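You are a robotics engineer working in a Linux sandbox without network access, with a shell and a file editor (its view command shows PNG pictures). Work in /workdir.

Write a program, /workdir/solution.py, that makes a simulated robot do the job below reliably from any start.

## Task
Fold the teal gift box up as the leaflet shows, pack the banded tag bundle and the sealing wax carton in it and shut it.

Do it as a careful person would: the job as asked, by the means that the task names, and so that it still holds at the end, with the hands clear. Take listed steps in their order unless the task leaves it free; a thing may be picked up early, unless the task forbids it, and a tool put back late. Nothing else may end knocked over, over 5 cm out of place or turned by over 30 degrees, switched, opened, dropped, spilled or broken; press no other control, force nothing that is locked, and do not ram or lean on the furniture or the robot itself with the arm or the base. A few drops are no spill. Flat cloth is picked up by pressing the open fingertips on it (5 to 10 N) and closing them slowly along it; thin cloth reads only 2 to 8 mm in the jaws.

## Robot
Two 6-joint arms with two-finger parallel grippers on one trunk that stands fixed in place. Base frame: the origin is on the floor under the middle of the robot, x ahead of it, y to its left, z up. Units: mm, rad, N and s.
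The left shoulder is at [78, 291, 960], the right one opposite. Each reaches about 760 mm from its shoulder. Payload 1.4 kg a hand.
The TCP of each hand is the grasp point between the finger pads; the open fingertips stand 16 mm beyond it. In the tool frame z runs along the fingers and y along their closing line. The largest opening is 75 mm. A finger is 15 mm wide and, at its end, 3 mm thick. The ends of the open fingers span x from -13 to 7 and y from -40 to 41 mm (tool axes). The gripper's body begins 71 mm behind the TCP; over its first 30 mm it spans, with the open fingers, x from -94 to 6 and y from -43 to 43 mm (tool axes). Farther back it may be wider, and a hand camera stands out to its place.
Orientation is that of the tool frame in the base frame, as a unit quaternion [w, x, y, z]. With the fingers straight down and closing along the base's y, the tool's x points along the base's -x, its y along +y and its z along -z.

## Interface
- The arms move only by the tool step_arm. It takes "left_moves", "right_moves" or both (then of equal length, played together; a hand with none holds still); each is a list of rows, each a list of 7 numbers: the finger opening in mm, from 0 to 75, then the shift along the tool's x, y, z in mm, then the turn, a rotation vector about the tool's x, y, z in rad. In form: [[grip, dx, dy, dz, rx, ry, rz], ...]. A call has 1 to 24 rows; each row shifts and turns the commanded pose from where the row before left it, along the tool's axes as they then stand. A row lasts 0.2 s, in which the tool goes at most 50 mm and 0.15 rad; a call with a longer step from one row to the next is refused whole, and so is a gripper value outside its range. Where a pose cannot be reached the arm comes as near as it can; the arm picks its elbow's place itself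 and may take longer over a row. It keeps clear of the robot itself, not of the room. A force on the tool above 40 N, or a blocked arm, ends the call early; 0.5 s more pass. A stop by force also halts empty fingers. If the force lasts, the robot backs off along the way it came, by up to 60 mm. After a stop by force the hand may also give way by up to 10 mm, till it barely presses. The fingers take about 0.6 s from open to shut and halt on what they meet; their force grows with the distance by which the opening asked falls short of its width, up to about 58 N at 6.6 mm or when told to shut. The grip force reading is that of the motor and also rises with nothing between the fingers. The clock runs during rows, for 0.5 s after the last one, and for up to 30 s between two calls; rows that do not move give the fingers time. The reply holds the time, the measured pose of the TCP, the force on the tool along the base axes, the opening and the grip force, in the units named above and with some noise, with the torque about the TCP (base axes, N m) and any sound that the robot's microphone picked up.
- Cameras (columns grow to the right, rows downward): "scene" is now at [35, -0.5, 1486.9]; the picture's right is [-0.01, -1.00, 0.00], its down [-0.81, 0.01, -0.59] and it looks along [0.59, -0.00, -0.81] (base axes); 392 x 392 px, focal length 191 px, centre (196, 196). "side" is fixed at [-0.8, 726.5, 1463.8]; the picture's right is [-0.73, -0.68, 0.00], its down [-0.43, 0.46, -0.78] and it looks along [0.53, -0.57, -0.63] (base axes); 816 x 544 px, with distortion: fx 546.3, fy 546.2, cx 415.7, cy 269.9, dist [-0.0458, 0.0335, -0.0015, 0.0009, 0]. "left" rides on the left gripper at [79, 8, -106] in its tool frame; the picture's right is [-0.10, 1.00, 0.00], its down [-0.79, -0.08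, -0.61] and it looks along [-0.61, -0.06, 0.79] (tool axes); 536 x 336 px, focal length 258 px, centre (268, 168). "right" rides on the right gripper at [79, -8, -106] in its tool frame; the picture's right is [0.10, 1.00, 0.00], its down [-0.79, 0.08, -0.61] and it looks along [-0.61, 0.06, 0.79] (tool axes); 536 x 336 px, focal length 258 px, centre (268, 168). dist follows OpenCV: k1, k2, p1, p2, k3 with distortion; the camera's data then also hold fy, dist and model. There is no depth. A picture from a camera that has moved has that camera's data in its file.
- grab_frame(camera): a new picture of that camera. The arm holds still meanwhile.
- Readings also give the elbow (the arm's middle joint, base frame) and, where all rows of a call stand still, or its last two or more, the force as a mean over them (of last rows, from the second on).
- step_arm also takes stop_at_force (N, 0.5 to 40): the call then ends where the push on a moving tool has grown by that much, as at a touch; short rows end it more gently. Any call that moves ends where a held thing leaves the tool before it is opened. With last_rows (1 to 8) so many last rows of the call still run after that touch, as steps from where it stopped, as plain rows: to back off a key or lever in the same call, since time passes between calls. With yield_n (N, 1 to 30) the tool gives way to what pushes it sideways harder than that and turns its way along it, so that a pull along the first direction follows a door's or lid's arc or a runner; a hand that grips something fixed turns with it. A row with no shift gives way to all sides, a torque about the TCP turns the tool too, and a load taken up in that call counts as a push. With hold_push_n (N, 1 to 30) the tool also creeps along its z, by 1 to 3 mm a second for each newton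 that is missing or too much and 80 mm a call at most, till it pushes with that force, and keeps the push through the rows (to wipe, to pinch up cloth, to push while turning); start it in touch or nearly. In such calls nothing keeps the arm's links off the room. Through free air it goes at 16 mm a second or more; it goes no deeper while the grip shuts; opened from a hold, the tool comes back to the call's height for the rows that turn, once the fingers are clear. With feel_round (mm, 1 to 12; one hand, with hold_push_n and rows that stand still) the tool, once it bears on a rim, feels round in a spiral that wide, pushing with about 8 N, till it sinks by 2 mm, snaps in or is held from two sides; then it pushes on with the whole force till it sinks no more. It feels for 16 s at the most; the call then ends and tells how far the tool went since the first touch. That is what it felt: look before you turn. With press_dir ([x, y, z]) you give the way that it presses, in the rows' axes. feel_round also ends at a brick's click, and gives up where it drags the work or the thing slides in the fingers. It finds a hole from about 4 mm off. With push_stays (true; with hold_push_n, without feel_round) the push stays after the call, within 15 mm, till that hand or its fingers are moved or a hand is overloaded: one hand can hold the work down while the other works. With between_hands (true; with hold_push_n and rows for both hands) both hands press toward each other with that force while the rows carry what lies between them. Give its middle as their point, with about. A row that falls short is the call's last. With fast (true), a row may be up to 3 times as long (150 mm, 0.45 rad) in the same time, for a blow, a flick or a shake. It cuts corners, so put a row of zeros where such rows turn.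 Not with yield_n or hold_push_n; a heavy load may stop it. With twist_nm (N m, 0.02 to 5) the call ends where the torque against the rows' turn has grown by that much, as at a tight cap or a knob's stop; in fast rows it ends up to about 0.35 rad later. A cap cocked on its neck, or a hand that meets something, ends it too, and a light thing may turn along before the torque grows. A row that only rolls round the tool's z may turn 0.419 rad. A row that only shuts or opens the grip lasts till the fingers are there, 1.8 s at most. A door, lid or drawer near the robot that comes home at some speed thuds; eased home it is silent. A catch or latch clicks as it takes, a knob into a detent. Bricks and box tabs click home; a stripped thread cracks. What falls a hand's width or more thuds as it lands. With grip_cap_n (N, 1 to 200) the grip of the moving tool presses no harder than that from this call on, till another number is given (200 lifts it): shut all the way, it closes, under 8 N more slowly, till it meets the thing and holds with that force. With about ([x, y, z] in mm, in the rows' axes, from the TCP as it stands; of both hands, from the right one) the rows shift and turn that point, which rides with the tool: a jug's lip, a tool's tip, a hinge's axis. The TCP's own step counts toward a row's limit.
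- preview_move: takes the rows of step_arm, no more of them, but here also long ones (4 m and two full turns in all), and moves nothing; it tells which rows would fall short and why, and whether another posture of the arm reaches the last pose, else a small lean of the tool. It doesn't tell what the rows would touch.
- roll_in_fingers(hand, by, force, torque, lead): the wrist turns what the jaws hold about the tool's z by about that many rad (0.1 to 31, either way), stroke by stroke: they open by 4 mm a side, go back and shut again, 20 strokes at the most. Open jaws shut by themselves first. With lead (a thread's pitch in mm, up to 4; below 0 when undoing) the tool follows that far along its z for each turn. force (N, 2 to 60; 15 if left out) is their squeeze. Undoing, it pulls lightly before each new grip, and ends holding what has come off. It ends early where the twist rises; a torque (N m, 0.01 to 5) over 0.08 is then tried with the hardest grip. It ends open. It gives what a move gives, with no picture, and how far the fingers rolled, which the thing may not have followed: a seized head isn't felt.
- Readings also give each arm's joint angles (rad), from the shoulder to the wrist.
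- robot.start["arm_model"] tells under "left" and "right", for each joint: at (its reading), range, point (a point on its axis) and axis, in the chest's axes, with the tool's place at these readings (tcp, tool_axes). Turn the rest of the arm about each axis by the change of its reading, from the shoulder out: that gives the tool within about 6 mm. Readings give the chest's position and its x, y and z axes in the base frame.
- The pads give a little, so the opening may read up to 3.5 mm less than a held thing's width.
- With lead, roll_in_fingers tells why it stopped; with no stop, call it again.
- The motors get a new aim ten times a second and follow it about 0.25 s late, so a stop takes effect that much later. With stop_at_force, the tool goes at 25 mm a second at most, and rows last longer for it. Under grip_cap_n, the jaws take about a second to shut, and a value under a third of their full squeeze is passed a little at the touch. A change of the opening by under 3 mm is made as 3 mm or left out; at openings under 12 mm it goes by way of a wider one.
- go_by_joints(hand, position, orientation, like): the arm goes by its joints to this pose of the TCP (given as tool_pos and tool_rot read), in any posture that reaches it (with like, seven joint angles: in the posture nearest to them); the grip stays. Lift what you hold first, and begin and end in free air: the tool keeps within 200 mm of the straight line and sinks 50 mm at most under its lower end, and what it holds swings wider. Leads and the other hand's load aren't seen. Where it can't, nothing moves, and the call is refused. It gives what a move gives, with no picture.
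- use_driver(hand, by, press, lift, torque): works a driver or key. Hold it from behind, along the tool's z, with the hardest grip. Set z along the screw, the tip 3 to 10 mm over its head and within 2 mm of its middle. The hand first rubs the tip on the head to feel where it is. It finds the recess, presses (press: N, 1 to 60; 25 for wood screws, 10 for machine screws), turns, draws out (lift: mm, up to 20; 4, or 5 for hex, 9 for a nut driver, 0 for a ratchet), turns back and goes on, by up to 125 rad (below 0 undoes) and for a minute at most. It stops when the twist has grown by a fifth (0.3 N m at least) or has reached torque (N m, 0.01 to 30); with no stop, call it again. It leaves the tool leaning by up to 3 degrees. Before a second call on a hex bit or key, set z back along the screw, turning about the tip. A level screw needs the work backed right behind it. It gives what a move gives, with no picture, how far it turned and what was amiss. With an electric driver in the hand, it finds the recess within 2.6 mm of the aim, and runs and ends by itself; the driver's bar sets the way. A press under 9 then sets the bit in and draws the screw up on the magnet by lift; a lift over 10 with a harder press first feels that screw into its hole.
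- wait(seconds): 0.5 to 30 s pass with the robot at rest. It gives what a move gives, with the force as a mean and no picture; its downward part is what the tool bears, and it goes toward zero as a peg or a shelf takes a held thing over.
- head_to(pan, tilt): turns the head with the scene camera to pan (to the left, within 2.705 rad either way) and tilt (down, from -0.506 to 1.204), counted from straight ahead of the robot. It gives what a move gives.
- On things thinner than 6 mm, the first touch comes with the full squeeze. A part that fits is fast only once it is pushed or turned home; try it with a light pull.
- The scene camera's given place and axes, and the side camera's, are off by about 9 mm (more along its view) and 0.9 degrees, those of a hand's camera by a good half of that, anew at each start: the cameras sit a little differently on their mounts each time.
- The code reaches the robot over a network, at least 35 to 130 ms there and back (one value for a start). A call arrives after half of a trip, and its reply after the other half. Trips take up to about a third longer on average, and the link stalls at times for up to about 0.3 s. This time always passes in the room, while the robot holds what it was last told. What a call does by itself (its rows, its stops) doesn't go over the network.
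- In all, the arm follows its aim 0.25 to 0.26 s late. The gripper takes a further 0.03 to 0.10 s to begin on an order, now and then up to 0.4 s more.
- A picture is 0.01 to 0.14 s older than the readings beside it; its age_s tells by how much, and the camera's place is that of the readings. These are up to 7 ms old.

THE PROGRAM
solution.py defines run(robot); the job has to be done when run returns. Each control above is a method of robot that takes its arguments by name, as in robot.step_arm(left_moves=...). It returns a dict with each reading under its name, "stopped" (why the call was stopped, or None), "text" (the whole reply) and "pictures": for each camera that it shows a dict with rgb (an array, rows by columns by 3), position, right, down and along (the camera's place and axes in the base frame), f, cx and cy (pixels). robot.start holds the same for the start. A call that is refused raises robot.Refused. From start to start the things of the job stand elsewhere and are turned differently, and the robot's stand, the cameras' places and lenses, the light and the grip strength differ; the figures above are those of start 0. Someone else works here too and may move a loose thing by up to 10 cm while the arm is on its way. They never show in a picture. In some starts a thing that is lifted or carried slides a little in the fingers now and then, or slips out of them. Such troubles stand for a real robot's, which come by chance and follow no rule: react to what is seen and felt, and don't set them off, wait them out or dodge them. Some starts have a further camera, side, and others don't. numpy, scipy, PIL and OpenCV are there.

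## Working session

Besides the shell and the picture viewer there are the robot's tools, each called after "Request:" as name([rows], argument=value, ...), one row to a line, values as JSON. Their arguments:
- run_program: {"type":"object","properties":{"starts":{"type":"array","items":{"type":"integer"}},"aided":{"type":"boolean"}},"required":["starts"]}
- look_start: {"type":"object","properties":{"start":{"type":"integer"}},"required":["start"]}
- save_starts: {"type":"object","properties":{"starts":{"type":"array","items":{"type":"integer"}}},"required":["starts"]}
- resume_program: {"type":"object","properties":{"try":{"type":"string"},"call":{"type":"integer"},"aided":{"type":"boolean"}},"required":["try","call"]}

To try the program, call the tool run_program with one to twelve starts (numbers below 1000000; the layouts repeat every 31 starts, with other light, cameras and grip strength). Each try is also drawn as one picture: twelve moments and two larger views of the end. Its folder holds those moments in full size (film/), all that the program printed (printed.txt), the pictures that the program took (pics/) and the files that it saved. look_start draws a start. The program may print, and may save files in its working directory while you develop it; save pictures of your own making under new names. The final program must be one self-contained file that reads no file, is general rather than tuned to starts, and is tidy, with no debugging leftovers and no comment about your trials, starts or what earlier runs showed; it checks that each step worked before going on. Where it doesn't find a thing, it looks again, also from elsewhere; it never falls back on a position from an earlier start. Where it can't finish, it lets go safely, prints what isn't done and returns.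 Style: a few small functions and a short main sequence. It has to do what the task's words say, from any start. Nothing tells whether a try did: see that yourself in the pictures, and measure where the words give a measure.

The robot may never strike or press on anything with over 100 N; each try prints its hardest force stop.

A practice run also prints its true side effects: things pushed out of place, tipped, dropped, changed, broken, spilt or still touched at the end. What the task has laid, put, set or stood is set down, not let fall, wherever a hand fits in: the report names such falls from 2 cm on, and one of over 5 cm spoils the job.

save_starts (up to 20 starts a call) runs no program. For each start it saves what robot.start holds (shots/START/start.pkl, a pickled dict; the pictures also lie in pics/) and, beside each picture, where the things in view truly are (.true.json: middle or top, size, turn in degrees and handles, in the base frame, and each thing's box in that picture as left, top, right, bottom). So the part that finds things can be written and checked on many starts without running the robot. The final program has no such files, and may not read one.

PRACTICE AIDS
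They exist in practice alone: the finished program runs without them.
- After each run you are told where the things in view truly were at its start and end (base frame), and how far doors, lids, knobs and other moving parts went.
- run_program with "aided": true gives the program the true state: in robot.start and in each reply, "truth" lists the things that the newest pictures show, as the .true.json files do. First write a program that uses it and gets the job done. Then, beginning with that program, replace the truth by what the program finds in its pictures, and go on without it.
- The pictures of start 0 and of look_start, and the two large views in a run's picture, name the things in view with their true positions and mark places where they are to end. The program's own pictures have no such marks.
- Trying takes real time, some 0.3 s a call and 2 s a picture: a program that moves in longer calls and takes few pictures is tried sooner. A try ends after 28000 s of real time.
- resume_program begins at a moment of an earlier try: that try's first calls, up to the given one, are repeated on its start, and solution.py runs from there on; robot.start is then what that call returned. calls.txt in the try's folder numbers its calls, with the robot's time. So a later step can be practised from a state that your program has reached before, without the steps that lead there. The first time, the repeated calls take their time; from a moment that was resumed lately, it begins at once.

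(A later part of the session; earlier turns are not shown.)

```bash
cd /workdir; cat src/a_geo.py src/b_box.py
```

```text
"""Fold the teal mailer box, pack the tag bundle and the wax carton in it, and shut it.

Lengths are in mm, angles in degrees unless they are joint angles or rotation vectors.
The box's frame lies on the table under the middle of its base: u (x) runs from the near
side to the far side, v (y) from the front wall to the lid, z up.
"""
from contextlib import suppress
from functools import lru_cache
from itertools import product

import cv2
import numpy as np
from numpy.linalg import inv, norm
from scipy.ndimage import binary_opening, distance_transform_edt, gaussian_filter, map_coordinates, maximum_filter

LEFT, RIGHT = 'left', 'right'
HANDS = (LEFT, RIGHT)
OTHER = {LEFT: RIGHT, RIGHT: LEFT}
TABLE = 750.


class Trouble(Exception):
    """A step that could not be done."""


# ---------------------------------------------------------------- geometry

def vec(*a):
    return np.array(a, float)


def rot(v):
    return cv2.Rodrigues(np.array(v, float))[0]


def rotvec(R):
    return cv2.Rodrigues(np.ascontiguousarray(R))[0].ravel()


def sin(a):
    return np.sin(np.radians(a))


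def cos(a):
    return np.cos(np.radians(a))


def spin(angles, axis):
    """Turns by any array of angles (rad) about one axis."""
    K, a = np.cross(np.eye(3), axis), np.asarray(angles)[..., None, None]
    return np.eye(3) + np.sin(a) * K + (1 - np.cos(a)) * (K @ K)


def pose(p=(0, 0, 0), R=np.eye(3)):
    T = np.zeros((*R.shape[:-2], 4, 4))
    T[..., :3, :3], T[..., :3, 3], T[..., 3, 3] = R, p, 1
    return T


def nudge(six):
    return pose(six[:3], rot(six[3:]))


def flat_pose(x, y, yaw, z=TABLE):
    return pose(np.stack(np.broadcast_arrays(x, y, z), -1), spin(np.radians(yaw), (0, 0, 1)))


def apply(T, points):
    points = np.asarray(points, float)
    if points.ndim == 1:
        return T[..., :3, :3] @ points + T[..., :3, 3]
    return points @ T[..., :3, :3].swapaxes(-1, -2) + T[..., None, :3, 3]


def leaning(lean, toward):
    """The turn that swings downward fingers by `lean` toward the heading `toward`."""
    return rot(np.radians(lean) * vec(sin(toward), -cos(toward), 0))


def hand_axes(closing, lean=0, toward=0, pitch=0):
    """Fingers down with the tool's y along the heading `closing`, pitched about that line, then leant."""
    down = rot((0, 0, np.radians(closing - 90))) @ np.diag([-1., 1, -1])
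    return leaning(lean, toward) @ down @ rot((0, np.radians(pitch), 0))


# ---------------------------------------------------------------- the arms

TIP = 16.
FINGERTIPS = (0, 0, TIP)
STICTION = vec(4, 10, 8, 6, 6, 5) / 1000        # rad by which each joint trails its aim
STIFFNESS = vec(80, 80, 80, 10, 10, 10)         # N m per rad
LOW = vec(-2.583, -1.536, .035, -1.536, .035, -2.059)
HIGH = vec(3.019, 2.059, 3.054, 1.536, 3.107, 2.059)
SIDE = {LEFT: 1, RIGHT: -1}
SHOULDER = {h: vec(60, 300 * SIDE[h], 960) for h in HANDS}
LINKS = np.array([(20, 0, 0), (0, 0, 264), (-60, 0, 245), (0, 0, 73.9), (0, 0, 0), (44, 0, 166.4)])


def chain(hand, q):
    """The place and axis of each joint, and the tool's pose. Like all that follows, it takes many postures at once."""
    axes = np.array([(0, 0, -SIDE[hand]), (0, 1, 0), (0, 1, 0), (0, 1, 0), (-SIDE[hand], 0, 0), (0, 0, -SIDE[hand])], float)
    p, R, places, lines = SHOULDER[hand] + 0 * q[..., :3], np.eye(3), [], []
    for j, (axis, link) in enumerate(zip(axes, LINKS)):
        R = R @ spin(q[..., j] - np.pi / 2 * (j == 4), axis)
        places.append(p)
        lines.append(R @ axis)
        p = p + R @ link
    return np.stack(places, -2), np.stack(lines, -2), pose(p, R)


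def forward(hand, q):
    return chain(hand, q)[2]


def backward(hand, T):
    """The joint angles for a pose of the tool."""
    wx, wy, wz = np.moveaxis(apply(T, -LINKS[5]) - SHOULDER[hand], -1, 0)
    heading = np.arctan2(wy, wx)
    M = np.moveaxis(spin(-heading, (0, 0, 1)) @ T[..., :3, :3], (-2, -1), (0, 1))
    pitch = np.arctan2(M[0, 2], M[2, 2]) % (2 * np.pi)
    x, z = np.hypot(wx, wy) - 20 - 73.9 * np.sin(pitch), wz - 73.9 * np.cos(pitch)
    upper, fore = 264, np.hypot(60, 245)
    bend = np.arccos(np.clip((x * x + z * z - upper ** 2 - fore ** 2) / (2 * upper * fore), -1, 1))
    shoulder = np.arctan2(x, z) - np.arctan2(fore * np.sin(bend), upper + fore * np.cos(bend))
    elbow = bend + np.arctan2(60, 245)
    return np.stack([-SIDE[hand] * heading, shoulder, elbow, pitch - shoulder - elbow,
                     np.pi / 2 + SIDE[hand] * np.arcsin(np.clip(M[1, 2], -1, 1)), -SIDE[hand] * np.arctan2(M[1, 0], M[1, 1])], -1)


def joint_room(q):
    """How far (rad) the joints are from their stops and the arm from being stretched out."""
    return np.minimum(np.minimum(q - LOW, HIGH - q).min(-1), (q[..., 2] - .5) / 2)


def turned(T, vectors):
    return (T[..., :3, :3] @ np.asarray(vectors, float)[..., None])[..., 0]


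def pushing(hand, q, point, force):
    """The joint angles to ask for so that a point of the tool, staying where it is at q, pushes with that force."""
    places, lines, T = chain(hand, q)
    levers = (turned(T, point) + T[..., :3, 3])[..., None, :] - places
    return q + (np.cross(lines, levers) * force[..., None, :]).sum(-1) / 1000 / STIFFNESS


def weight_torques(hand, q):
    """Roughly what the arm's weight asks of its joints (N m)."""
    places, lines, T = chain(hand, q)
    middles = np.stack([(places[..., 1, :] + places[..., 2, :]) / 2, (places[..., 2, :] + places[..., 3, :]) / 2,
                        places[..., 4, :], apply(T, (-44, 0, -71))], -2)
    borne = np.triu(np.tile(vec(1.2, 1, .5, .7) * .00981, (3, 1)))
    return -np.cross(lines[..., 1:4, :], borne @ middles - borne.sum(1)[:, None] * places[..., 1:4, :])[..., 2]


@lru_cache(None)
def hand_balls(opening, coarse=False):
    """Balls (x, y, z, radius) in the tool's frame that fill the hand and its camera."""
    balls = [(x, y, -86, 17) for x in (-79, -56, -33, -10) for y in (-28, 0, 28)] + [(x, y, -79, 8) for x in (-86, -2) for y in (-35, 35)]
    balls += [(-44, 0, z, 33) for z in (-115, -140, -166)] + [(x, 0, -115, 9) for x in range(0, 80, 15)] + [(88, 0, -117, 22)]
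    slices = ((14, -7, 3), (8, -12, 4), (0, -18, 5), (-10, -25, 7), (-22, -33, 10), (-35, -42, 16), (-48, -52, 20), (-62, -60, 20))
    for z, rear, thick in slices[::2] if coarse else slices:
        r = thick / 2 + .5
        for x, side in product(np.linspace(rear + r, 7.5 - r, 2 if coarse else max(2, int((7 - rear) / max(thick, 6)) + 1)), (-1, 1)):
            balls.append((x, side * (opening + thick) / 2, z, r))
    return np.array(balls, float)


def with_radii(points, radii):
    return np.concatenate([points, np.broadcast_to(radii, points.shape[:-1])[..., None]], -1)


def moved(T, balls):
    return with_radii(apply(T, balls[:, :3]), balls[:, 3])


def arm_balls(hand, q, opening, coarse=True):
    """Balls in the base frame that fill the whole arm: 7 for the upper arm, 9 for forearm and wrist, then the hand."""
    places, lines, T = chain(hand, q)
    _, shoulder, elbow, wrist, yaw, _ = np.moveaxis(places, -2, 0)
    along, across = (wrist - elbow) / np.hypot(60, 245), lines[..., 2, :]
    bent = elbow + 36 * along + 50 * np.cross(along, across)
    links = [a + (b - a) * t for a, b in ((shoulder, elbow), (bent, wrist)) for t in np.linspace(0, 1, 7)]
    links = np.stack([*links, wrist, yaw + 40 * np.cross(yaw - wrist, across) / 73.9], -2)
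    return np.concatenate([with_radii(links, [37] * 14 + [42, 36]), moved(T, hand_balls(round(opening), coarse))], -2)


def gap(a, b):
    """The least distance between two sets of balls."""
    squares = (a[..., :3] ** 2).sum(-1)[..., None] + (b[..., :3] ** 2).sum(-1)[..., None, :] - 2 * a[..., :3] @ b[..., :3].swapaxes(-1, -2)
    return (np.sqrt(abs(squares)) - a[..., :, None, 3] - b[..., None, :, 3]).min((-1, -2))


def body_room(hand, balls):
    """By how much an arm keeps more than the needed distance from the robot's platform and from itself."""
    x, y, z, r = np.moveaxis(balls[..., 14:, :], -1, 0)
    platform = norm(np.maximum([x - 156, abs(y) - 412, abs(z - 826) - 34], 0), axis=0) - r
    foot, hand_part = np.array([(*SHOULDER[hand][:2], z, 45) for z in (880, 920, 960)]), balls[..., 16:, :]
    return np.minimum(platform.min(-1) - 22, np.minimum(gap(hand_part, balls[..., :7, :]), gap(hand_part, foot)) - 20)


# ---------------------------------------------------------------- the blank

HALF = 1.4          # half the card's thickness
SET = .55           # the share of a fold that a crease keeps


def mirrored(outline):
    return [(-u, v) for u, v in outline][::-1]


def make_panels():
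    """For each panel: its parent, a point of its crease, the crease's direction and its outline, all lying flat."""
    def both(half):
        return half + mirrored(half)
    panels = {'base': (None, None, None, both([(94, -86.6), (94, 86.6)])),
              'front': ('base', (0, -86.6), (-1, 0), both([(95, -137.6), (95, -86.6)])),
              'top': ('front', (0, -137.6), (-1, 0), both([(91.5, -144.3), (91.5, -137.6)])),
              'inner': ('top', (0, -144.3), (-1, 0), both([(88, -192), (91, -144.3)])),
              'back': ('base', (0, 86.6), (1, 0), both([(94, 86.6), (94, 137.6)])),
              'lid': ('back', (0, 137.6), (1, 0), both([(89.6, 137.6), (89.6, 300.6)])),
              'flap': ('lid', (0, 300.6), (1, 0), both([(85, 300.6), (73, 343)]))}
    ear = [(98, 83.3), (143.3, 83.3), (143.3, 121), (133.5, 141.3), (98, 141.3)]
    wing = [(89.6, 144), (101, 148), (113, 159), (124, 175), (132.5, 192), (132.5, 277), (89.6, 294)]
    for side, s, put in (('far', 1, list), ('near', -1, mirrored)):
        panels[side] = ('base', (94 * s, 0), (0, -s), put([(94, -83.3), (145.2, -83.3), (145.2, 83.3), (94, 83.3)]))
        panels[side + ' front ear'] = (side, (0, -83.3), (-1, 0), put([(u, -v) for u, v in ear][::-1]))
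        panels[side + ' back ear'] = (side, (0, 83.3), (1, 0), put(ear))
        panels[side + ' wing'] = ('lid', (89.6 * s, 0), (0, -s), put(wing))
        panels[side + ' tab'] = ('inner', (0, -192), (-1, 0), put([(35, -195), (66, -195), (67.5, -192), (33.5, -192)]))
    return panels


PANELS = make_panels()
CREASES = [name for name in PANELS if name != 'base' and 'tab' not in name]


def panel_frames(angles):
    """For each panel the pose that takes its flat outline (at z = 0) to its place in the box's frame."""
    frames = {'base': pose((0, 0, HALF))}
    for name, (parent, point, axis, _) in PANELS.items():
        if parent:
            R, p = rot(np.radians(angles.get(name, 0)) * vec(*axis, 0)), vec(*point, 0)
            frames[name] = frames[parent] @ pose(p - R @ p, R)
    return frames


def lineage(name):
    return [] if name == 'base' else [name] + lineage(PANELS[name][0])


def raised(points, z=0.):
    return np.c_[np.asarray(points, float)[:, :2], np.full(len(points), z)]


def edge_lines(outline):
    corners = np.array(outline, float)
    runs = np.roll(corners, -1, 0) - corners
    normals = np.c_[runs[:, 1], -runs[:, 0]] / norm(runs, axis=1)[:, None]
    return normals.T, (corners * normals).sum(1)


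EDGES = {name: edge_lines(panel[3]) for name, panel in PANELS.items()}


def rim_samples(outline, step=5):
    """Points (u, v) along an outline, each with the outline's direction there and whether the card is cut there."""
    corners, samples = np.array(outline, float), []
    for a, b in zip(corners, np.roll(corners, -1, 0)):
        n, run = int(round(norm(b - a) / step)), (b - a) / norm(b - a)
        for point in a + (b - a) * (np.arange(n)[:, None] + .5) / n:
            beside = point + (run[1], -run[0])
            samples.append((*point, *run, not any((beside @ normals < levels).all() for normals, levels in EDGES.values())))
    return np.array(samples)


RIMS = {name: rim_samples(panel[3]) for name, panel in PANELS.items()}


def panel_gap(balls, frames, name):
    """The distance between some balls and a panel, in the box's frame."""
    local, (normals, levels) = (balls[..., :3] - frames[name][:3, 3]) @ frames[name][:3, :3], EDGES[name]
    beside = np.maximum((local[..., :2] @ normals - levels).max(-1), 0)
    return (np.hypot(beside, np.maximum(abs(local[..., 2]) - HALF, 0)) - balls[..., 3]).min(-1)


def box_gap(balls, frames, skip=()):
    return np.min([panel_gap(balls, frames, name) for name in ('base', *CREASES) if name not in skip], 0)
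```

```bash
cd /workdir; cat src/d_move.py src/e_find.py
```

```text
# ---------------------------------------------------------------- moving

APART = 45          # mm that the arms keep between them


class Aim:
    """A point of the tool at a place, with the tool's axes, its opening and the force it pushes with.

    `pace` is in mm a row. `grip` is the opening to ask for where the jaws are to press on something.
    """

    def __init__(self, place, axes, opening, point=FINGERTIPS, push=(0, 0, 0), pace=40, grip=None):
        self.place, self.axes, self.opening, self.grip = vec(*place), axes, opening, grip
        self.point, self.push, self.pace = vec(*point), vec(*push), pace

    def tool(self):
        return pose(self.place - self.axes @ self.point, self.axes)

    def order(self):
        return self.opening if self.grip is None else self.grip

    def balls(self, coarse=False):
        return moved(self.tool(), hand_balls(round(self.opening), coarse))

    def but(self, **changes):
        return Aim(**{**vars(self), **changes})

    def shifted(self, *by):
        return self.but(place=self.place + by)

    def eased(self, *by):
        """The same without a push, and perhaps shifted."""
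        return self.but(place=self.place + (by or 0), push=(0, 0, 0), pace=30)

    def seen_from(self, frame):
        return self.but(place=apply(frame, self.place), axes=frame[:3, :3] @ self.axes, push=frame[:3, :3] @ self.push)


def still(aim, rows):
    """Keeps an aim up for some rows, stirring a little against the joints' friction."""
    return [aim.shifted(0, 0, .3 * (i % 2)) for i in range(rows)]


def landing(aim):
    """Comes down on a spot without a push, which would lead the soft arm astray in the air, and presses only then."""
    touch = aim.eased(0, 0, -3).but(pace=5)
    return [aim.eased(0, 0, 9), touch, touch.shifted(0, 0, -.3), aim.but(push=aim.push * min(1, 5 / norm(aim.push))), aim]


class Arm:
    """Turns wanted joint angles into rows, allowing for the joints' friction and give."""

    def __init__(self, hand):
        self.hand, self.slack, self.bias = hand, np.zeros(6), np.zeros(6)

    def read(self, reply):
        w, *axis = vec(*reply[self.hand + '_tool_rot'])
        turn = 2 * np.arctan2(norm(axis), w) * vec(*axis) / max(norm(axis), 1e-9)
        self.measured = pose(reply[self.hand + '_tool_pos'], rot(turn))
        self.q, self.width = backward(self.hand, self.measured), reply[self.hand + '_gripper_width']

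    def start_afresh(self):
        self.wanted, self.command, self.push = self.q, self.measured, np.zeros(3)

    def bearable(self, q, point, push):
        """As much of a push as the arm can keep up between calls without counting as blocked."""
        lead = forward(self.hand, pushing(self.hand, q, point, push)) - forward(self.hand, q)
        return push * min(1, 82 / max(norm(lead[:3, 3]), 1))

    def command_for(self, q, point, push):
        self.slack = np.clip(self.slack + (q - self.wanted) / .002, -1, 1)
        self.wanted, self.push = q, push
        return forward(self.hand, pushing(self.hand, q, point, push) + STICTION * self.slack + self.bias)

    def rows_needed(self, command, speed):
        D = inv(self.command) @ command
        return int(max(norm(D[:3, 3]) / 49, norm(rotvec(D[:3, :3])) / .148) / speed) + 1

    def rows_to(self, command, count):
        rows = []
        for left in range(count, 0, -1):
            D = inv(self.command) @ command
            row = np.r_[np.round(D[:3, 3] / left, 1), np.round(rotvec(D[:3, :3]) / left, 3)]
            self.command = self.command @ nudge(row)
            rows.append([float(self.opening), *map(float, row)])
        return rows


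class Rig:
    """The robot, with what is known of it and of the box."""

    def __init__(self, robot):
        self.robot, self.arms, self.heard, self.table = robot, {h: Arm(h) for h in HANDS}, '', None
        pictures = robot.start['pictures']
        self.take(robot.start)
        for arm in self.arms.values():
            arm.start_afresh()
            arm.opening = 75
        self.given_mounts = {h: inv(self.arms[h].measured) @ camera_pose(pictures[h]) for h in HANDS}
        self.belief = Belief({h: find_mount(pictures[h], h) for h in HANDS})

    def take(self, reply):
        self.reply = reply
        for arm in self.arms.values():
            arm.read(reply)

    def tool(self, hand):
        return self.belief.tool(hand, self.arms[hand].q)

    def aimed(self, hand):
        return self.belief.tool(hand, self.arms[hand].wanted)

    def send(self, rows, options):
        """Runs rows; tells whether all were done."""
        total = len(next(iter(rows.values())))
        for i in range(0, total, 24):
            self.take(self.robot.step_arm(**{h + '_moves': r[i:i + 24] for h, r in rows.items()}, **options))
            self.heard += str(self.reply.get('heard') or '')
            short = [h for h in rows if self.reply['stopped'] or any(key.startswith(h + ' hand') for key in self.reply)]
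            if short:
                for h in short if i + 24 >= total else rows:
                    self.arms[h].start_afresh()
                return False
        return True

    def play(self, path, **options):
        """Runs a list of {hand: (joints, opening, point, push)}; tells whether all of it was done."""
        rows = {h: [] for h in path[0]}
        for i, moment in enumerate(path):
            pause, commands = i == len(path) - 1 or max(map(len, rows.values())) > 21, {}
            for h, (q, opening, point, push) in moment.items():
                arm = self.arms[h]
                arm.opening = np.clip(opening, 0, 75)
                commands[h] = arm.command_for(q, point, arm.bearable(q, point, push) if pause else push)
            count = max(self.arms[h].rows_needed(commands[h], 2 if options.get('fast') else 1) for h in rows)
            rows = {h: rows[h] + self.arms[h].rows_to(commands[h], count) for h in rows}
            if pause:
                if not self.send(rows, options):
                    return False
                rows = {h: [] for h in rows}
        return True

    def go(self, ways, frame=None, **options):
        """Takes each hand straight through its list of aims, both in step. Aims are in the box's frame unless another is given."""
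        frame = self.belief.box() if frame is None else frame
        now, path = {h: (self.aimed(h), self.arms[h].push) for h in ways}, []
        for aims in zip(*ways.values()):
            legs, count = {}, 1
            for h, aim in zip(ways, aims):
                aim, (T, push) = aim.seen_from(frame), now[h]
                start, turn = apply(T, aim.point), rotvec(aim.axes @ T[:3, :3].T)
                count = max(count, norm(aim.place - start) / aim.pace, norm(aim.tool()[:3, 3] - T[:3, 3]) / 40,
                            norm(turn) / min(.12, aim.pace / 250), norm(aim.push - push) / 6)
                legs[h], now[h] = (aim, start, T[:3, :3], turn, push), (aim.tool(), aim.push)
            for t in np.linspace(0, 1, int(np.ceil(count - 1e-3)) + 1)[1:]:
                path.append({h: (self.belief.joints(h, aim.but(place=start + t * (aim.place - start), axes=rot(t * turn) @ R).tool()),
                                 aim.order(), aim.point, push + t * (aim.push - push))
                             for h, (aim, start, R, turn, push) in legs.items()})
        return self.play(path, **options)

    def outer_share(self, hand, aim):
        """What share of a downward push is borne by the finger that does not hold the aim's point."""
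        across = turned(self.tool(hand), -2 * aim.point * (0, 1, 0)) / 1000
        force, torque = (vec(*self.reply[hand + key]) for key in ('_wrist_force', '_wrist_torque'))
        full = np.cross(across, (0, 0, max(force[2], 10)))
        return .5 + torque @ full / (full @ full)

    def off_aim(self, hand, aim):
        """By how much the hand's point lies beyond an aim, in the box's frame."""
        return apply(inv(self.belief.box()) @ self.tool(hand), aim.point) - aim.place

    def touched(self, hand, height):
        """Takes in that a fingertip rests on something so high above the table."""
        arm = self.arms[hand]
        corners = [(x, side * (arm.width / 2 + thick), TIP) for x in (-8, 7) for side in (-1, 1) for thick in (0, 3)]

        def lowest(x):
            return apply(self.belief.tool(hand, arm.q, x), corners)[:, 2].min() - TABLE
        if abs(lowest(self.belief.x) - height) < 12:
            self.belief.learn(lowest, height, 1)

    def settle(self, hand):
        """Learns from a rest in free air by how much the arm misses its aim."""
        arm = self.arms[hand]
        arm.bias = np.clip(arm.bias + .5 * (arm.wanted - arm.q), -.012, .012)

    def reachable_above(self, hand, T, height):
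        """Joint angles with the fingertips above those of T, leant outward as far as the wrist needs."""
        tips = apply(T, FINGERTIPS)
        tips[2] = max(tips[2], TABLE + height)
        out = tips - SHOULDER[hand]
        heading, best = np.degrees(np.arctan2(out[1], out[0])), None
        for lean in (*range(0, 61, 5), *range(-5, -31, -5)):
            q = self.belief.joints(hand, Aim(tips, leaning(lean, heading) @ T[:3, :3], 0).tool())
            if best is None or joint_room(q) > joint_room(best):
                best = q
            if joint_room(q) > .06:
                break
        return best

    def between(self, hand, start, goal):
        """Joint angles from one posture to another, never lower than the line between both ends."""
        ends = [apply(forward(hand, q), FINGERTIPS) for q in (start, goal)]
        way = []
        for t in np.linspace(0, 1, int(max(abs(goal - start).max() / .2, norm(ends[1] - ends[0]) / 50)) + 2)[1:]:
            q = start + t * (goal - start)
            T = forward(hand, q)
            sunk = (1 - t) * ends[0][2] + t * ends[1][2] - apply(T, FINGERTIPS)[2]
            higher = backward(hand, pose((0, 0, sunk)) @ T)
            way.append(higher if sunk > 1 and joint_room(higher) > .02 else q)
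        return way

    def commanded_balls(self, hand):
        arm = self.arms[hand]
        return arm_balls(hand, backward(hand, arm.command), arm.opening)

    def route(self, hand, goal, opening):
        """A way to those joint angles that keeps clear of the robot, the other arm and the box."""
        start, other = self.arms[hand].wanted, self.commanded_balls(OTHER[hand])
        frames, to_box, best = panel_frames(self.belief.angles()), inv(self.belief.box()), (-np.inf, None)

        def room(q):
            balls, own = arm_balls(hand, q, opening), moved(to_box @ self.belief.tool(hand, q), hand_balls(round(opening), True))
            return min(body_room(hand, balls), gap(balls, other) - APART, box_gap(own, frames) - 8)

        def aside(q, swing, up):
            return self.reachable_above(hand, pose((0, 0, up)) @ self.belief.tool(hand, q - vec(swing, 0, 0, 0, 0, 0)), 0)

        enough = min(room(start), room(goal), 0) - 1
        for swing, up in ((0, 0), (.25, 0), (0, 80), (.5, 40), (.25, 150), (.8, 100), (.5, 220)):
            stops = [start, aside(start, swing, up), aside(goal, swing, up), goal] if swing or up else [start, goal]
            way = [q for a, b in zip(stops, stops[1:]) for q in self.between(hand, a, b)]
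            least = min(map(room, way))
            if least > best[0] and min(map(joint_room, way)) > -.02:
                best = (least, way)
            if best[0] > enough:
                break
        return best[1] or [goal]

    def rise(self, hand, height):
        """Lifts a hand straight up if its fingertips are lower than that."""
        if apply(self.aimed(hand), FINGERTIPS)[2] < TABLE + height - 3:
            T = self.belief.tool(hand, self.reachable_above(hand, self.aimed(hand), height))
            self.go({hand: [Aim(apply(T, FINGERTIPS), T[:3, :3], self.arms[hand].opening)]}, pose())

    def travel(self, hand, aim, height=80, frame=None, gently=False):
        """Takes a hand over the top of the box to rest above an aim."""
        frame = self.belief.box() if frame is None else frame
        goal = self.reachable_above(hand, frame @ aim.tool(), height)
        self.belief.new_posture(hand)
        for _ in range(3):
            self.rise(hand, min(height, 80))
            way = self.route(hand, goal, aim.opening)
            if self.play([{hand: (q, aim.order(), FINGERTIPS, np.zeros(3))} for q in way + way[-1:]], fast=not gently):
                return self.settle(hand)
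            self.rise(hand, 130)
        raise Trouble(f'the {hand} arm cannot get through')

    def park(self, *hands):
        for h in hands:
            out = 50 if h == LEFT else -35
            aim = Aim(SHOULDER[h] + (290 * cos(out), 290 * sin(out), -20), hand_axes(90 + out, 20, out), 75)
            if norm(self.aimed(h)[:3, 3] - aim.tool()[:3, 3]) > 30:
                self.travel(h, aim, 190, pose())

    def picture(self, camera):
        picture = dict(self.robot.grab_frame(camera=camera)['pictures'][camera], name=camera)
        if camera in HANDS:
            picture['joints'] = backward(camera, camera_pose(picture) @ inv(self.given_mounts[camera]))
        picture['arms'] = {h: (arm.q, arm.width) for h, arm in self.arms.items()}
        return self.prepared(picture)

    def prepared(self, picture):
        """Adds to a picture how teal each pixel is, with nan where the robot's own arms may be."""
        hidden, to_camera = np.zeros(picture['rgb'].shape[:2], np.uint8), inv(self.belief.camera(picture))
        for h, (q, width) in picture['arms'].items():
            balls = moved(to_camera @ self.belief.tool(h, q) @ inv(forward(h, q)), arm_balls(h, q, width, False))
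            for ball in balls[balls[:, 2] > 50 + balls[:, 3]]:
                radius = (ball[3] + (1.5 if h == picture['name'] else 8)) * picture['f'] * norm(ball[:3]) / ball[2] ** 2
                cv2.circle(hidden, tuple(int(v) for v in project(picture, ball[:3])), int(radius) + 1, 1, -1)
        if picture['name'] in HANDS:
            hidden[int(project(picture, apply(inv(self.belief.mounts[picture['name']]), (8, 0, -63)))[1]):] = 1
        else:
            platform = apply(to_camera, [(x, y, 860) for x, y in ((160, 416), (160, -416), (0, -416), (0, 416))])
            cv2.fillConvexPoly(hidden, project(picture, platform).astype(np.int32), 1)
        picture['teal'], picture['blue'] = tealness(picture['rgb'])
        picture['teal'][hidden > 0] = np.nan
        return picture

    def look(self, camera, picture=None):
        """Updates the belief from one picture; tells whether the box was seen as believed."""
        return self.belief.see(picture or self.picture(camera))


# ---------------------------------------------------------------- finding things

def seen_at(rig, picture, image, points, outside=np.nan):
    """The values of an image at the pixels that show these points of the base frame."""
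    pixels = project(picture, apply(inv(rig.belief.camera(picture)), points))
    return map_coordinates(image, [pixels[..., 1], pixels[..., 0]], order=1, cval=outside)


def best_place(rig, picture, image, inner, outers, *ranges):
    """The (x, y, yaw) at which an image is higher at the inner points than at any group of outer ones, with that contrast."""
    shifts, best = raised(list(product(*ranges[:2])), TABLE), (-np.inf, None)
    for yaw in ranges[2]:
        inside, *outside = (seen_at(rig, picture, image, shifts[:, None] + apply(flat_pose(0, 0, yaw, 0), points), 0).mean(1)
                            for points in (inner, *outers))
        scores = inside - (np.mean(outside, 0) + np.max(outside, 0)) / 2
        if scores.max() > best[0]:
            best = (scores.max(), vec(*shifts[scores.argmax(), :2], yaw))
    return best


def around(middle, reach, steps):
    return [m + np.arange(-(r // step), r // step + 1) * step for m, r, step in zip(middle, reach, steps)]


def find_box(rig, picture, middle, reach):
    """Searches a scene picture for the box, folded as it is believed to be."""
    frames = panel_frames(rig.belief.angles())
    inner = np.vstack([apply(frames[name], raised(.85 * rim[::8, :2] + .15 * rim[:, :2].mean(0))) for name, rim in RIMS.items()])
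    T = inv(rig.belief.camera(picture)) @ flat_pose(*middle)
    ring = raised([(u, v) for u in range(-190, 191, 18) for v in range(-240, 391, 18)])
    met = [np.isfinite(first_hit({name: T @ F for name, F in frames.items()}, apply(T, ring + (*step, 0))).min(0))
           for step in ((0, 0), (28, 0), (-28, 0), (0, 28), (0, -28))]
    teal = np.where(np.isnan(picture['teal']), .4, picture['teal'] > .14)
    contrast, place = best_place(rig, picture, teal, inner, [ring[~met[0] & np.any(met[1:], 0)]], *around(middle, reach, (14, 14, 6)))
    if contrast > .35:
        rig.belief.assume(Belief.PLACE, place, (14, 14, 4))
    return contrast > .35 and rig.look('scene', picture)


def search(rig, middle, reach):
    """Takes both arms out of the way and finds the box with the scene camera; gives the picture."""
    rig.park(*HANDS)
    for pan, tilt in ((None, None), (.3, 1.), (-.1, .85)):
        if pan is not None:
            rig.take(rig.robot.head_to(pan=pan, tilt=tilt))
        picture = rig.picture('scene')
        if find_box(rig, picture, middle, reach):
            return picture
    raise Trouble('the box cannot be found')


def sight(rig, hand, shift=3, turn=1.5):
    """Looks at the box, which may have moved a little. Tells whether that hand saw it; if not, it was found from afar."""
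    for more in (1, 5):
        rig.belief.unsettle(shift * more, turn * more)
        if rig.look(hand):
            return True
    search(rig, rig.belief.place.copy(), (112, 112, 36))
    return False


class Table:
    """Where the table's near edge runs and where its top is free, from a scene picture of the flat blank."""
    CELL, CORNER, SHAPE = 5, vec(100, -600), (160, 280)

    def __init__(self, rig, picture):
        cells = raised(self.CORNER + self.CELL * np.indices(self.SHAPE).reshape(2, -1).T, TABLE)
        r, g, b, teal = (seen_at(rig, picture, image, cells).reshape(self.SHAPE)
                         for image in (*cv2.split(picture['rgb'].astype(np.float32)), picture['teal']))
        blank = np.zeros(self.SHAPE, np.uint8)
        for _, _, _, outline in PANELS.values():
            cv2.fillConvexPoly(blank, np.round(self.index(apply(rig.belief.box(), raised(outline)))[:, ::-1]).astype(np.int32), 1)
        away, yellow = distance_transform_edt(blank == 0) * self.CELL, (2 * g - r - b) / (r + g + 20)
        usual = np.nanpercentile(yellow[(away > 15) & (away < 60) & (teal < 0)], 70)
        self.bare = (teal < .05) & ((yellow > .55 * usual) | (np.minimum(r, g) > 246))
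        self.edge = self.near_edge(binary_opening(self.bare, np.ones((4, 4))), away > 15)
        taken = ~self.bare & (away > 15) & np.isfinite(teal) & (self.inside(cells).reshape(self.SHAPE) > 12)
        self.free = distance_transform_edt(~binary_opening(taken, np.ones((3, 3)))) * self.CELL

    def index(self, points):
        return (points[..., :2] - self.CORNER) / self.CELL

    def near_edge(self, bare, uncovered):
        """The line x = a + b y on which most columns of the map begin to be table."""
        first, columns = bare.argmax(0), np.arange(self.SHAPE[1])
        ok = bare.any(0) & uncovered[np.maximum(first - 1, 0), columns]
        x, y = (self.CORNER + self.CELL * np.c_[first, columns][ok]).T
        lines = product(np.arange(120, 500, 3), np.linspace(-.25, .25, 51))
        return max(lines, key=lambda line: (abs(x - line[0] - line[1] * y) < 6).sum())

    def inside(self, points):
        """How far points lie beyond the near edge."""
        return points[..., 0] - self.edge[0] - self.edge[1] * points[..., 1] - 8

    def room(self, points):
        """How far points lie from other things."""
        return map_coordinates(self.free, np.moveaxis(self.index(points), -1, 0), order=1, mode='nearest')
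```

```bash
cd /workdir; cat src/f_plan.py src/g_fold.py
```

```text
# ---------------------------------------------------------------- choosing how to do a thing

PITCHES, FLIPS = (range(-30, 31, 10), .002), ((0, 1), 0)
BULK = 26           # so many of a hand's balls belong to its body and camera


class Move:
    """The ways in which a hand could do one thing, perhaps while the other makes the move `holder`.

    build(**option) gives the aims, stage by stage, from 'above' to 'free'. Each choice is a pair: its values
    and their cost per unit. The fingers may meet the panels in `touches`; `folds` tells for some stages which
    creases stand otherwise by their end. A way's score is the arm's room to its limits (rad) less the costs.
    """

    def __init__(self, rig, hand, build, touches=(), folds=(), holder=None, **choices):
        self.rig, self.hand, self.build, self.holder = rig, hand, build, holder
        self.options = [dict(zip(choices, values)) for values in product(*[values for values, _ in choices.values()])]
        built = [build(**option) for option in self.options]
        self.tools, self.points, self.pushes, balls = (
            np.array([[get(aims[-1]) for aims in stages.values()] for stages in built])
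            for get in (Aim.tool, lambda aim: aim.point, lambda aim: aim.push, lambda aim: aim.balls(True)))
        clear = (balls[:, :, :BULK, 2] - balls[:, :, :BULK, 3]).min((1, 2))
        for k, stage in enumerate(built[0]):
            frames = panel_frames({**rig.belief.angles(), **dict(folds).get(stage, {})})
            clear = np.min([clear, box_gap(balls[:, k, :BULK], frames) - 4, box_gap(balls[:, k, BULK:], frames, touches)], 0)
        self.costs = .012 * np.maximum(6 - clear, 0) + [sum(norm(option[key]) * choices[key][1] for key in option) for option in self.options]

    def asked(self, boxes):
        """The joint angles at the end of each stage, and those to ask for there."""
        q = self.rig.belief.joints(self.hand, boxes @ self.tools)
        return q, pushing(self.hand, q, self.points, turned(boxes, self.pushes))

    def scores(self, places):
        """For each place of the box, the score of each option."""
        hand, boxes = self.hand, flat_pose(*places.T)[:, None, None]
        (q, asked), tools = self.asked(boxes), boxes @ self.tools
        tips = turned(tools, self.points) + tools[..., :3, 3]
        inside = np.minimum(*map(self.rig.table.inside, (tips, tips - turned(tools, self.points * (0, 2, 0)))))
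        borne = np.where(self.pushes[..., 2] < -7, inside / 200 + .01, 1)
        room = np.min([joint_room(q), joint_room(asked), borne], 0).min(-1)
        far = np.maximum(norm((tips - SHOULDER[hand])[..., :2], axis=-1).max(-1) - 420, 0)
        costs = self.costs + .0002 * far + .004 * abs(q[..., 0, :] - self.rig.arms[hand].q).max(-1)
        hopeful = (room > -.05) & (costs < .3)
        room[hopeful] = np.minimum(room[hopeful], .05 + body_room(hand, arm_balls(hand, asked[hopeful], 75)).min(-1) / 200)
        return np.minimum(room, .14) - 4 * np.maximum(.04 - room, 0) - costs

    def spaces(self, place, numbers, stages=slice(None)):
        """The balls that the arm fills in the course of some options."""
        asked = self.asked(flat_pose(*place))[1][numbers][:, stages]
        return arm_balls(self.hand, asked, 60)[:, :, 7:].reshape(len(numbers), -1, 4).astype(np.float32)

    def ways(self, places, tries=3):
        """For each place the best score, the option that has it, and the holder's option that keeps clear of that."""
        if not self.holder:
            return [(own.max(), own.argmax(), None) for own in self.scores(places)]
        found = []
        for place, own, other in zip(places, self.scores(places), self.holder.scores(places)):
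            mine, theirs = np.argsort(-own)[:tries], np.argsort(-other)[:60]
            near = np.maximum(APART + 12 - gap(self.spaces(place, mine)[:, None], self.holder.spaces(place, theirs, [0, -2])), 0)
            both = .8 * np.minimum.outer(own[mine], other[theirs]) + .2 * np.maximum.outer(own[mine], other[theirs]) - .004 * near
            i, k = divmod(both.argmax(), len(theirs))
            found.append((both.max(), mine[i], theirs[k]))
        return found

    def fitness(self, places):
        return vec(*[way[0] for way in self.ways(places)])

    def choose(self):
        self.score, own, other = self.ways(self.rig.belief.place[None], 10)[0]
        self.settle_on(own)
        if self.holder:
            self.holder.settle_on(other)

    def settle_on(self, number):
        self.option, self.space = self.options[number], self.spaces(self.rig.belief.place, [number])[0]

    def rebuild(self):
        self.aims = self.build(**self.option)

    def do(self, *stages, brace=0, **options):
        """Runs some stages. The holder meets that share of their sideways push."""
        ways = {self.hand: [aim for stage in stages for aim in self.aims[stage]]}
        if brace:
            hold = self.holder.aims['hold'][-1]
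            ways[self.holder.hand] = [hold.but(push=hold.push - brace * aim.push * (1, 1, 0)) for aim in ways[self.hand]]
        return self.rig.go(ways, **options)

    def insist(self, stage, most, brace=0):
        """Runs a stage aim by aim, pushing harder or softer, by `most` N at most, as the hand lags or leads; gives the last change."""
        aims, more = self.aims[stage], 0
        for aim in aims + aims[-1:] * 3:
            way = aim.push / (norm(aim.push) + 1e-6)
            self.aims['last'] = still(aim.but(push=aim.push + more * way), 1 + (aim is aims[-1]))
            self.do('last', brace=brace)
            slid = self.rig.off_aim(self.holder.hand, self.holder.aims['hold'][-1]) - self.holder.landed
            lag = (slid - self.rig.off_aim(self.hand, aim)) @ way
            if aim is aims[-1] and (abs(lag) < 2.5 or abs(more) >= most):
                break
            more = np.clip(more + np.clip(.16 * lag, -2.5, 2.5), -most, most)
        return more * way

    def come(self):
        """Brings the hand above its work; tells whether it had far to go."""
        self.rebuild()
        rig, above = self.rig, self.aims['above'][0]
        far = abs(rig.belief.joints(self.hand, rig.belief.box() @ above.tool()) - rig.arms[self.hand].q).max() > .3
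        if far:
            rig.travel(self.hand, above)
        return far

    def take_hold(self):
        if 'grip' in self.aims:
            self.do('above', 'down', grip_cap_n=200)
            self.do('grip', grip_cap_n=32)
            if not 1 < self.rig.arms[self.hand].width + 3.5 < 14:
                self.let_go()
                return False
            return self.do('hold')
        return self.do('above', 'down', 'hold')

    def let_go(self):
        return self.do('free', grip_cap_n=200) or self.do('free')

    def begin(self, choose=True):
        """Brings the hand above its work and the holder into touch, and makes the aims from a fresh look."""
        holder = self.holder
        for _ in range(4):
            if choose:
                self.choose()
            if gap(self.rig.commanded_balls(OTHER[self.hand]), self.space) < APART + 4:
                self.rig.park(OTHER[self.hand])
            if self.come() or holder:
                self.do('above', grip_cap_n=200)
                if not sight(self.rig, self.hand, 2, 1):
                    continue
            if holder:
                holder.come()
                if not (holder.take_hold() and sight(self.rig, self.hand, 2, 1)):
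                    continue
                holder.landed = self.rig.off_aim(holder.hand, holder.aims['hold'][-1])
            return self.rebuild()
        raise Trouble('the hands do not get to the box')


def across(origin, heading, along, pitch, flip):
    """A maker of aims for jaws that close along x, which runs from `origin` toward `heading`.

    `tilt` swings the fingertips toward +x. `finger` is -1 or 1 for the tip on that side, 0 for the middle.
    """
    frame, s = flat_pose(*origin, heading, 0), -1 if flip else 1

    def at(x, z, tilt, width, finger=0, push=(0, 0), pace=40, grip=None):
        return Aim((x, along, z + 7.5 * abs(sin(pitch))), hand_axes(180 * flip, tilt, 0, pitch * s), width,
                   (0, finger * s * width / 2, TIP), (push[0], 0, push[1]), pace, grip).seen_from(frame)
    return at


def touching(frames, name, spot, axes, width=0, point=FINGERTIPS, drop=0):
    """The aim at which a finger just touches a panel's outer face near a spot, and the way out from there."""
    back = np.maximum(-frames[name][:3, 2], (-1, -1, 1e-6))
    back /= norm(back)
    place = apply(frames[name], (*spot, 0))
    place[2] = max(place[2] - drop, 5)
    aim = Aim(place + 50 * back, axes, width, point)
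    balls, out = aim.balls()[hand_balls(round(width))[:, 1] * point[1] >= 0], 50.
    for _ in range(25):
        free = panel_gap(balls, frames, name)
        if free < .2 or out < -15:
            break
        out, balls = out - free, balls - free * np.r_[back, 0]
    return aim.but(place=place + out * back), back


def bearing(rig, hand, u, v):
    """The heading from a shoulder to a spot, in the box's frame."""
    x, y, _ = apply(inv(rig.belief.box()), SHOULDER[hand])
    return np.degrees(np.arctan2(v - y, u - x))


def press_move(rig, hand, spots, force, folds=()):
    """Shut fingers press on one of the spots, which are given best first."""
    def build(spot, roll, lean, toward):
        aim = Aim((*spots[spot], 4), hand_axes(heading + 90 + roll, lean, heading + toward), 0, push=(0, 0, -force))
        return dict(above=[aim.eased(0, 0, 72)], down=landing(aim)[:3], hold=landing(aim)[3:], free=[aim.eased(0, 0, 1), aim.eased(0, 0, 72)])
    heading = bearing(rig, hand, *spots[0])
    return Move(rig, hand, build, ('base',) if abs(spots[0][1]) < 80 else ('base', 'back', 'lid'), dict.fromkeys(('down', 'hold'), dict(folds)),
                spot=(range(len(spots)), .002), roll=((-80, -40, 0, 40, 80), 0), lean=((5, 20, 35, 48), .0006), toward=((-35, 0, 35), 0))


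def pinch_move(rig, hand, force, alongs, upright=False, sides=None):
    """The jaws take a side wall, set it upright if asked to, and press it down."""
    def build(side, along, pitch, flip):
        at, angle = across((94 * side, 0), 90 - 90 * side, along * side, pitch, flip), rig.belief.angles()[SIDES[side]]
        x, tilt = 25 * cos(angle), 0 if upright else (angle - 90) / 2
        shut, loose = at(0 if upright else x, 25, tilt, 3, grip=0), at(x, 25, tilt, 40, pace=25)
        return dict(above=[at(x, 75, tilt, 40)], down=[loose], grip=[shut], hold=[shut.but(push=(0, 0, -force))],
                    free=[shut, loose, loose, at(x, 75, tilt, 40)])
    return Move(rig, hand, build, tuple(SIDES.values()), side=(sides or standing(rig), 0), along=alongs, pitch=PITCHES, flip=FLIPS)


# ---------------------------------------------------------------- moving the box to where the arms reach

SIDES = {1: 'far', -1: 'near'}


def standing(rig):
    return [side for side, name in SIDES.items() if rig.belief.angles()[name] > 60]


def table_room(rig, places):
    """By how much (mm) the box would have more room at each place than it needs from other things and the table's edge."""
    frames, boxes = panel_frames(rig.belief.angles()), flat_pose(*places.T)
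    shadow = [apply(frames[name], raised(rim[::4])) for name, rim in RIMS.items()]
    if rig.belief.angles()['front'] < 75:
        shadow.append(raised([(u, -190) for u in (-60, 0, 60)] + [(150, v) for v in (-130, -65, 0, 65, 130)]))
    inside = rig.table.inside(apply(boxes, raised([(-94, -87), (-94, 87), (0, 220)]))) + (15, 15, -35)
    return np.minimum(rig.table.room(apply(boxes, np.vstack(shadow))).min(1) - 12, inside.min(1))


def make_room(rig, needs, wishes=list, enough=.08):
    """Moves the box if the needed moves are hard where it lies, to where they, and the wished ones, are easier. Tells whether it did."""
    here = rig.belief.place.copy()
    room = table_room(rig, here[None])[0]
    if room > -6 and min(move.fitness(here[None])[0] for move in needs) > enough:
        return False
    shifts = product(range(-120, 121, 30), range(-200, 201, 40), range(-54, 55, 18) if standing(rig) else (0,))
    shifts = np.array(sorted(shifts, key=norm))
    fits = [table_room(rig, here + t * shifts) > min(room - 2, 0) * (t < 1) for t in (.33, .67, 1)]
    shifts = shifts[np.all(fits, 0) | ~shifts.any(1)]
    effort = abs(shifts) @ (.00005, .00005, .00015)
    effort[0] = .01 * max(-room - 6, 0) - .015
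    promise = np.min([move.scores(here + shifts).max(1) for move in needs], 0) - effort
    best = np.unique(np.r_[0, np.argsort(-promise)[:30]])
    places = here + shifts[best]
    value = np.min([move.fitness(places) for move in needs], 0) - effort[best]
    for move in wishes():
        value += .2 * np.clip(move.fitness(places), -.05, .1)
    movers = ([pinch_move(rig, hand, 0, ((0, -35, 35), .0003)) for hand in HANDS] if standing(rig) else
              [press_move(rig, LEFT, [(0, 40), (-40, 40), (40, 40)], 7.5)])
    carried = np.hstack([mover.scores(places) for mover in movers])
    carried = np.minimum(carried, carried[0])
    value[1:] += np.minimum(carried[1:].max(1), 0)
    if value.argmax():
        which, number = divmod(carried[value.argmax()].argmax(), len(movers[0].options))
        movers[which].settle_on(number)
        rig.park(OTHER[movers[which].hand])
        for _ in range(3):
            shift_box(rig, movers[which], places[value.argmax()])
            if norm((rig.belief.place - places[value.argmax()])[:2]) < 22:
                break
    return value.argmax() > 0


def shift_box(rig, mover, goal):
    """Slides the box over the table, by a side wall or under a pressing finger."""
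    belief, hand = rig.belief, mover.hand
    mover.begin(choose=False)
    if not mover.take_hold():
        return
    start, hold, before = belief.place.copy(), mover.aims['hold'][-1], rig.tool(hand)
    held = hold.place + rig.off_aim(hand, hold)
    toward = np.r_[(goal - start)[:2], 0] / norm((goal - start)[:2] + 1e-6)
    if 'grip' not in mover.aims:
        goal = np.r_[(start + 1.15 * (goal - start))[:2], start[2]]
    drag = -.6 * hold.push[2] * toward
    way = [hold.seen_from(flat_pose(*(start + t * (goal - start)))) for t in (.05, .25, .5, .75, 1)]
    rig.go({hand: [aim.but(push=aim.push + drag, pace=18) for aim in way] + way[-1:]}, pose())
    D = rig.tool(hand) @ inv(before)
    belief.place[2] += np.degrees(np.arctan2(D[1, 0] - D[0, 1], D[0, 0] + D[1, 1])) * ('grip' in mover.aims)
    belief.place[:2] += (apply(rig.tool(hand), hold.point) - apply(belief.box(), held))[:2]
    mover.let_go()
    if 'grip' in mover.aims:
        belief.expect(SIDES[mover.option['side']], 80, 3)
    sight(rig, hand, 8, 4)


# ---------------------------------------------------------------- creasing panels with one hand

# The crease's middle, the heading outward, the panel's length, the angle to fold to, and the angle that has to stay.
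FOLDS = {'far': ((94, 0), 0, 51.2, 150, 78), 'near': ((-94, 0), 180, 51.2, 150, 78),
         'top': ((0, -137.6), -90, 54.4, 135, 62), 'flap': ((0, 300.6), 90, 42.4, 110, 55),
         'far wing': ((89.6, 235), 0, 42.9, 168, 87), 'near wing': ((-89.6, 235), 180, 42.9, 168, 87)}


def bent(rig, name):
    """How far a panel stands up; the two creases at the top of the front wall count as one."""
    angles = rig.belief.angles()
    return angles[name] + (angles['inner'] if name == 'top' else 0)


def expect_bent(rig, name, angle, spread):
    if name == 'top':
        rig.belief.expect('top', .15 * angle, 7)
        name, angle = 'inner', .85 * angle
    rig.belief.expect(name, angle, spread)


def lift_aims(at, angle, length, goal, tilt, dip):
    """One finger pins the card inside the crease, the other clamps the panel's edge, and the hand tips about the first."""
    edge = length * cos(angle) + HALF * sin(angle)
    inset = min((67 if angle < 12 else 69) - edge, 30)
    wide, grip = min(75, inset + edge + 9), inset * cos(tilt) + length * max(cos(goal - tilt), 0) + HALF

    def pinned(tilt, force, grip=grip, pace=40, width=inset + edge):
        return at(-inset, 2, tilt, width, -1, (0, -force), pace, grip)
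    down = pinned(dip, 25, None, width=wide)
    return dict(above=[at(-inset, 70, 0, wide, -1)], land=landing(down), level=still(down, 2),
                grip=still(pinned(dip + 1.2 * (angle > 12), 25), 6),
                fold=[pinned(dip + 3, 25), pinned(tilt, 25, pace=22), *still(pinned(tilt, 25), 3)],
                free=[pinned(tilt, 22, 75), pinned(tilt - 5, 12, 75), at(-inset, 7, tilt - 10, 75, -1), at(-inset - 4, 70, 5, 75, -1)])


def overfold_aims(at, angle, length, goal):
    """One finger pins the card far inside the crease; the other draws the standing panel over, its tip on an arc."""
    inset = min(52, 68 - length * cos(angle) - HALF * sin(angle))
    arc = [(inset + .58 * inset * cos(a) + HALF * sin(a), .58 * inset * sin(a) - HALF * cos(a) - HALF) for a in np.linspace(58, goal, 9)]
    arc = [(np.degrees(np.arctan2(z, x)), min(np.hypot(x, z), 75)) for x, z in arc]
    way = [tuple(np.array((3, 75)) * (1 - t) + np.array(arc[0]) * t) for t in (.33, .67)] + arc

    def pinned(tilt, width, force, pace=40):
        return at(-inset, 2, tilt, width, -1, (0, -force), pace, width - 1.5 * (force > 20 and width < 72))
    return dict(above=[at(-inset, 70, 3, 75, -1)], land=landing(pinned(3, 75, 22)),
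                fold=[pinned(*step, 27, 15) for step in way[:7]],
                more=[pinned(*step, 27, 25) for step in way[7:]] + still(pinned(*way[-1], 27), 13),
                free=[pinned(*way[7], 18), pinned(*way[4], 10), pinned(15, 75, 4), at(-inset, 10, 10, 75, -1), at(-inset, 70, 5, 75, -1)])


def fold_move(rig, name):
    origin, heading, length, goal, _ = FOLDS[name]
    lifting = bent(rig, name) < 38

    def build(along, pitch, flip, less, dip=-3.3):
        at, angle = across(origin, heading, along, pitch, flip), bent(rig, name)
        return lift_aims(at, angle, length, goal, 44 - less, dip) if lifting else overfold_aims(at, angle, length, goal)
    slide = 35 if name in ('far', 'near', 'flap') else 15
    touches = [other for other in PANELS if name in lineage(other)] + [PANELS[name][0]]
    return Move(rig, LEFT, build, touches, along=((0, -slide, slide), .0004),
                pitch=PITCHES, flip=FLIPS, less=((0, 8, 15) if lifting else (0,), .002))


def level(move):
    """Tips the hand till the outer finger only just rests on the table."""
    dip = -3.3
    for _ in range(5):
        share = move.rig.outer_share(move.hand, move.aims['level'][0])
        if .08 < share < .38:
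            return
        dip += 1.6 * (share - .2) if share > .2 else -1.1
        move.aims = move.build(**move.option, dip=dip)
        move.do('level')


def fold(rig, name, wishes=list):
    """Folds a panel again and again till it stays far enough up."""
    goal, enough = FOLDS[name][3:]
    misses = 0
    for cycle in range(12):
        before = bent(rig, name)
        if before > enough - 1.5 * misses * (before > enough - 8):
            return
        move = fold_move(rig, name)
        make_room(rig, [move], wishes, .02 if cycle else .05)
        move.begin()
        done = move.do('above', 'land', grip_cap_n=200)
        if done and 'grip' in move.aims:
            if before < 28:
                level(move)
            move.do('grip', grip_cap_n=13 if before < 28 else 26)
            done = move.do('fold', 'free', grip_cap_n=15 if before < 28 else 26)
            expect_bent(rig, name, 1.2 * before + 20, 15)
        elif done:
            done = move.do('fold', 'more', 'free', grip_cap_n=45)
            expect_bent(rig, name, max(before, SET * goal), 12)
        if not done:
            rig.go({move.hand: [aim.eased() for aim in move.aims['free'][-2:]]}, grip_cap_n=200)
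        sight(rig, move.hand, 7, 2.5)
        misses += bent(rig, name) < before + 4
    if bent(rig, name) < enough - 8:
        raise Trouble(f'the {name} crease does not stay folded')


# ---------------------------------------------------------------- the ears

EARS = {'front': (RIGHT, -1, 138, 66), 'back': (LEFT, 1, 160, 84)}      # the hand, the sign of v, the angle to fold to, the angle that has to stay


def ear_aims(frames, name, rest, steps, axes):
    """The edge of one open finger swings the ear in; then the jaws squeeze it toward the side wall."""
    side, t = PANELS[name][0], EARS[name.split()[1]][1]
    s, push, squeeze = 1 if side == 'far' else -1, [], []
    outer = np.sign(axes[0, 1]) * s
    point, balls = (0, -outer * 31, TIP), hand_balls(62)[BULK:]
    finger = (balls[balls[:, 1] * outer < 0, :3] - point) @ axes.T
    finger = finger[finger[:, 2] < 22]
    for angle in steps:
        along, inward = t * frames[angle][name][:3, 1], frames[angle][name][:3, 2]
        lead = finger[(finger @ (inward - .3 * along)).argmax()]
        aim, back = touching(frames[angle], name, (118 * s, t * (83.3 + 45 - lead @ along)), axes, 62, point)
        if not push:
            push.append(aim.shifted(*12 * back))
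        if angle <= max(110, rest):
            push.append(aim.but(push=-back * 1.3 * np.clip(1.5 * (angle - rest), 0, .65 * angle + 8) / 45, pace=15))
            continue
        for _ in range(2):
            other = aim.balls()[BULK:][outer * hand_balls(round(aim.opening))[BULK:, 1] > 0]
            width = np.clip(aim.opening - panel_gap(other, frames[angle], side), 4, 62)
            aim = aim.but(opening=width, point=(0, -outer * width / 2, TIP), pace=15)
        squeeze.append(aim)
    return dict(above=[push[0].shifted(0, 0, 52)], down=push[:1], push=push[1:], squeeze=squeeze + still(squeeze[-1], 10),
                free=[aim.eased() for aim in (*squeeze[::-1], *push[:0:-1][:2])] + [push[-2].eased(0, 0, 55)])


def ear_move(rig, name):
    (hand, t, last, _), s = EARS[name.split()[1]], 1 if 'far' in name else -1

    @lru_cache(None)
    def swung(angles):
        rest = dict(angles)[name]
        steps = [rest] + [a for a in (25, 50, 70, 90, 110, 122, 135, 148) if rest + 5 < a < last - 4] + [last]
        return {a: panel_frames({**dict(angles), name: a}) for a in steps}, rest, steps

    def build(flip, yaw, lean, pitch):
        frames, rest, steps = swung(tuple(rig.belief.angles().items()))
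        return ear_aims(frames, name, rest, steps, hand_axes(180 * flip + yaw, lean, yaw, pitch))
    holder = press_move(rig, OTHER[hand], [(0, -45 * t), (-40 * s, -45 * t), (-40 * s, 0)], 13)
    return Move(rig, hand, build, (name, PANELS[name][0]), holder=holder, flip=FLIPS, yaw=((0, -22, 22), .001),
                lean=((0, -10, 12), .002), pitch=((0, -15, 15, -30, 30), .0015))


def fold_ears(rig, names, wishes=list):
    for name in names:
        (_, _, last, enough), side = EARS[name.split()[1]], PANELS[name][0]
        for attempt in range(4):
            if rig.belief.angles()[name] > enough - 2 * attempt:
                break
            move = ear_move(rig, name)
            make_room(rig, [move], wishes, .02)
            move.begin()
            move.do('above', 'down', 'push', 'squeeze', grip_cap_n=14)
            reached = norm(rig.off_aim(move.hand, move.aims['squeeze'][-1])) < 10
            move.let_go()
            rig.belief.expect(name, SET * last if reached else rig.belief.angles()[name], 14 if reached else 25)
            rig.belief.expect(side, rig.belief.angles()[side], 3)
            move.holder.let_go()
            sight(rig, move.hand)
        if rig.belief.angles()[name] < enough - 10:
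            raise Trouble(f'the {name} does not stay folded in')
```

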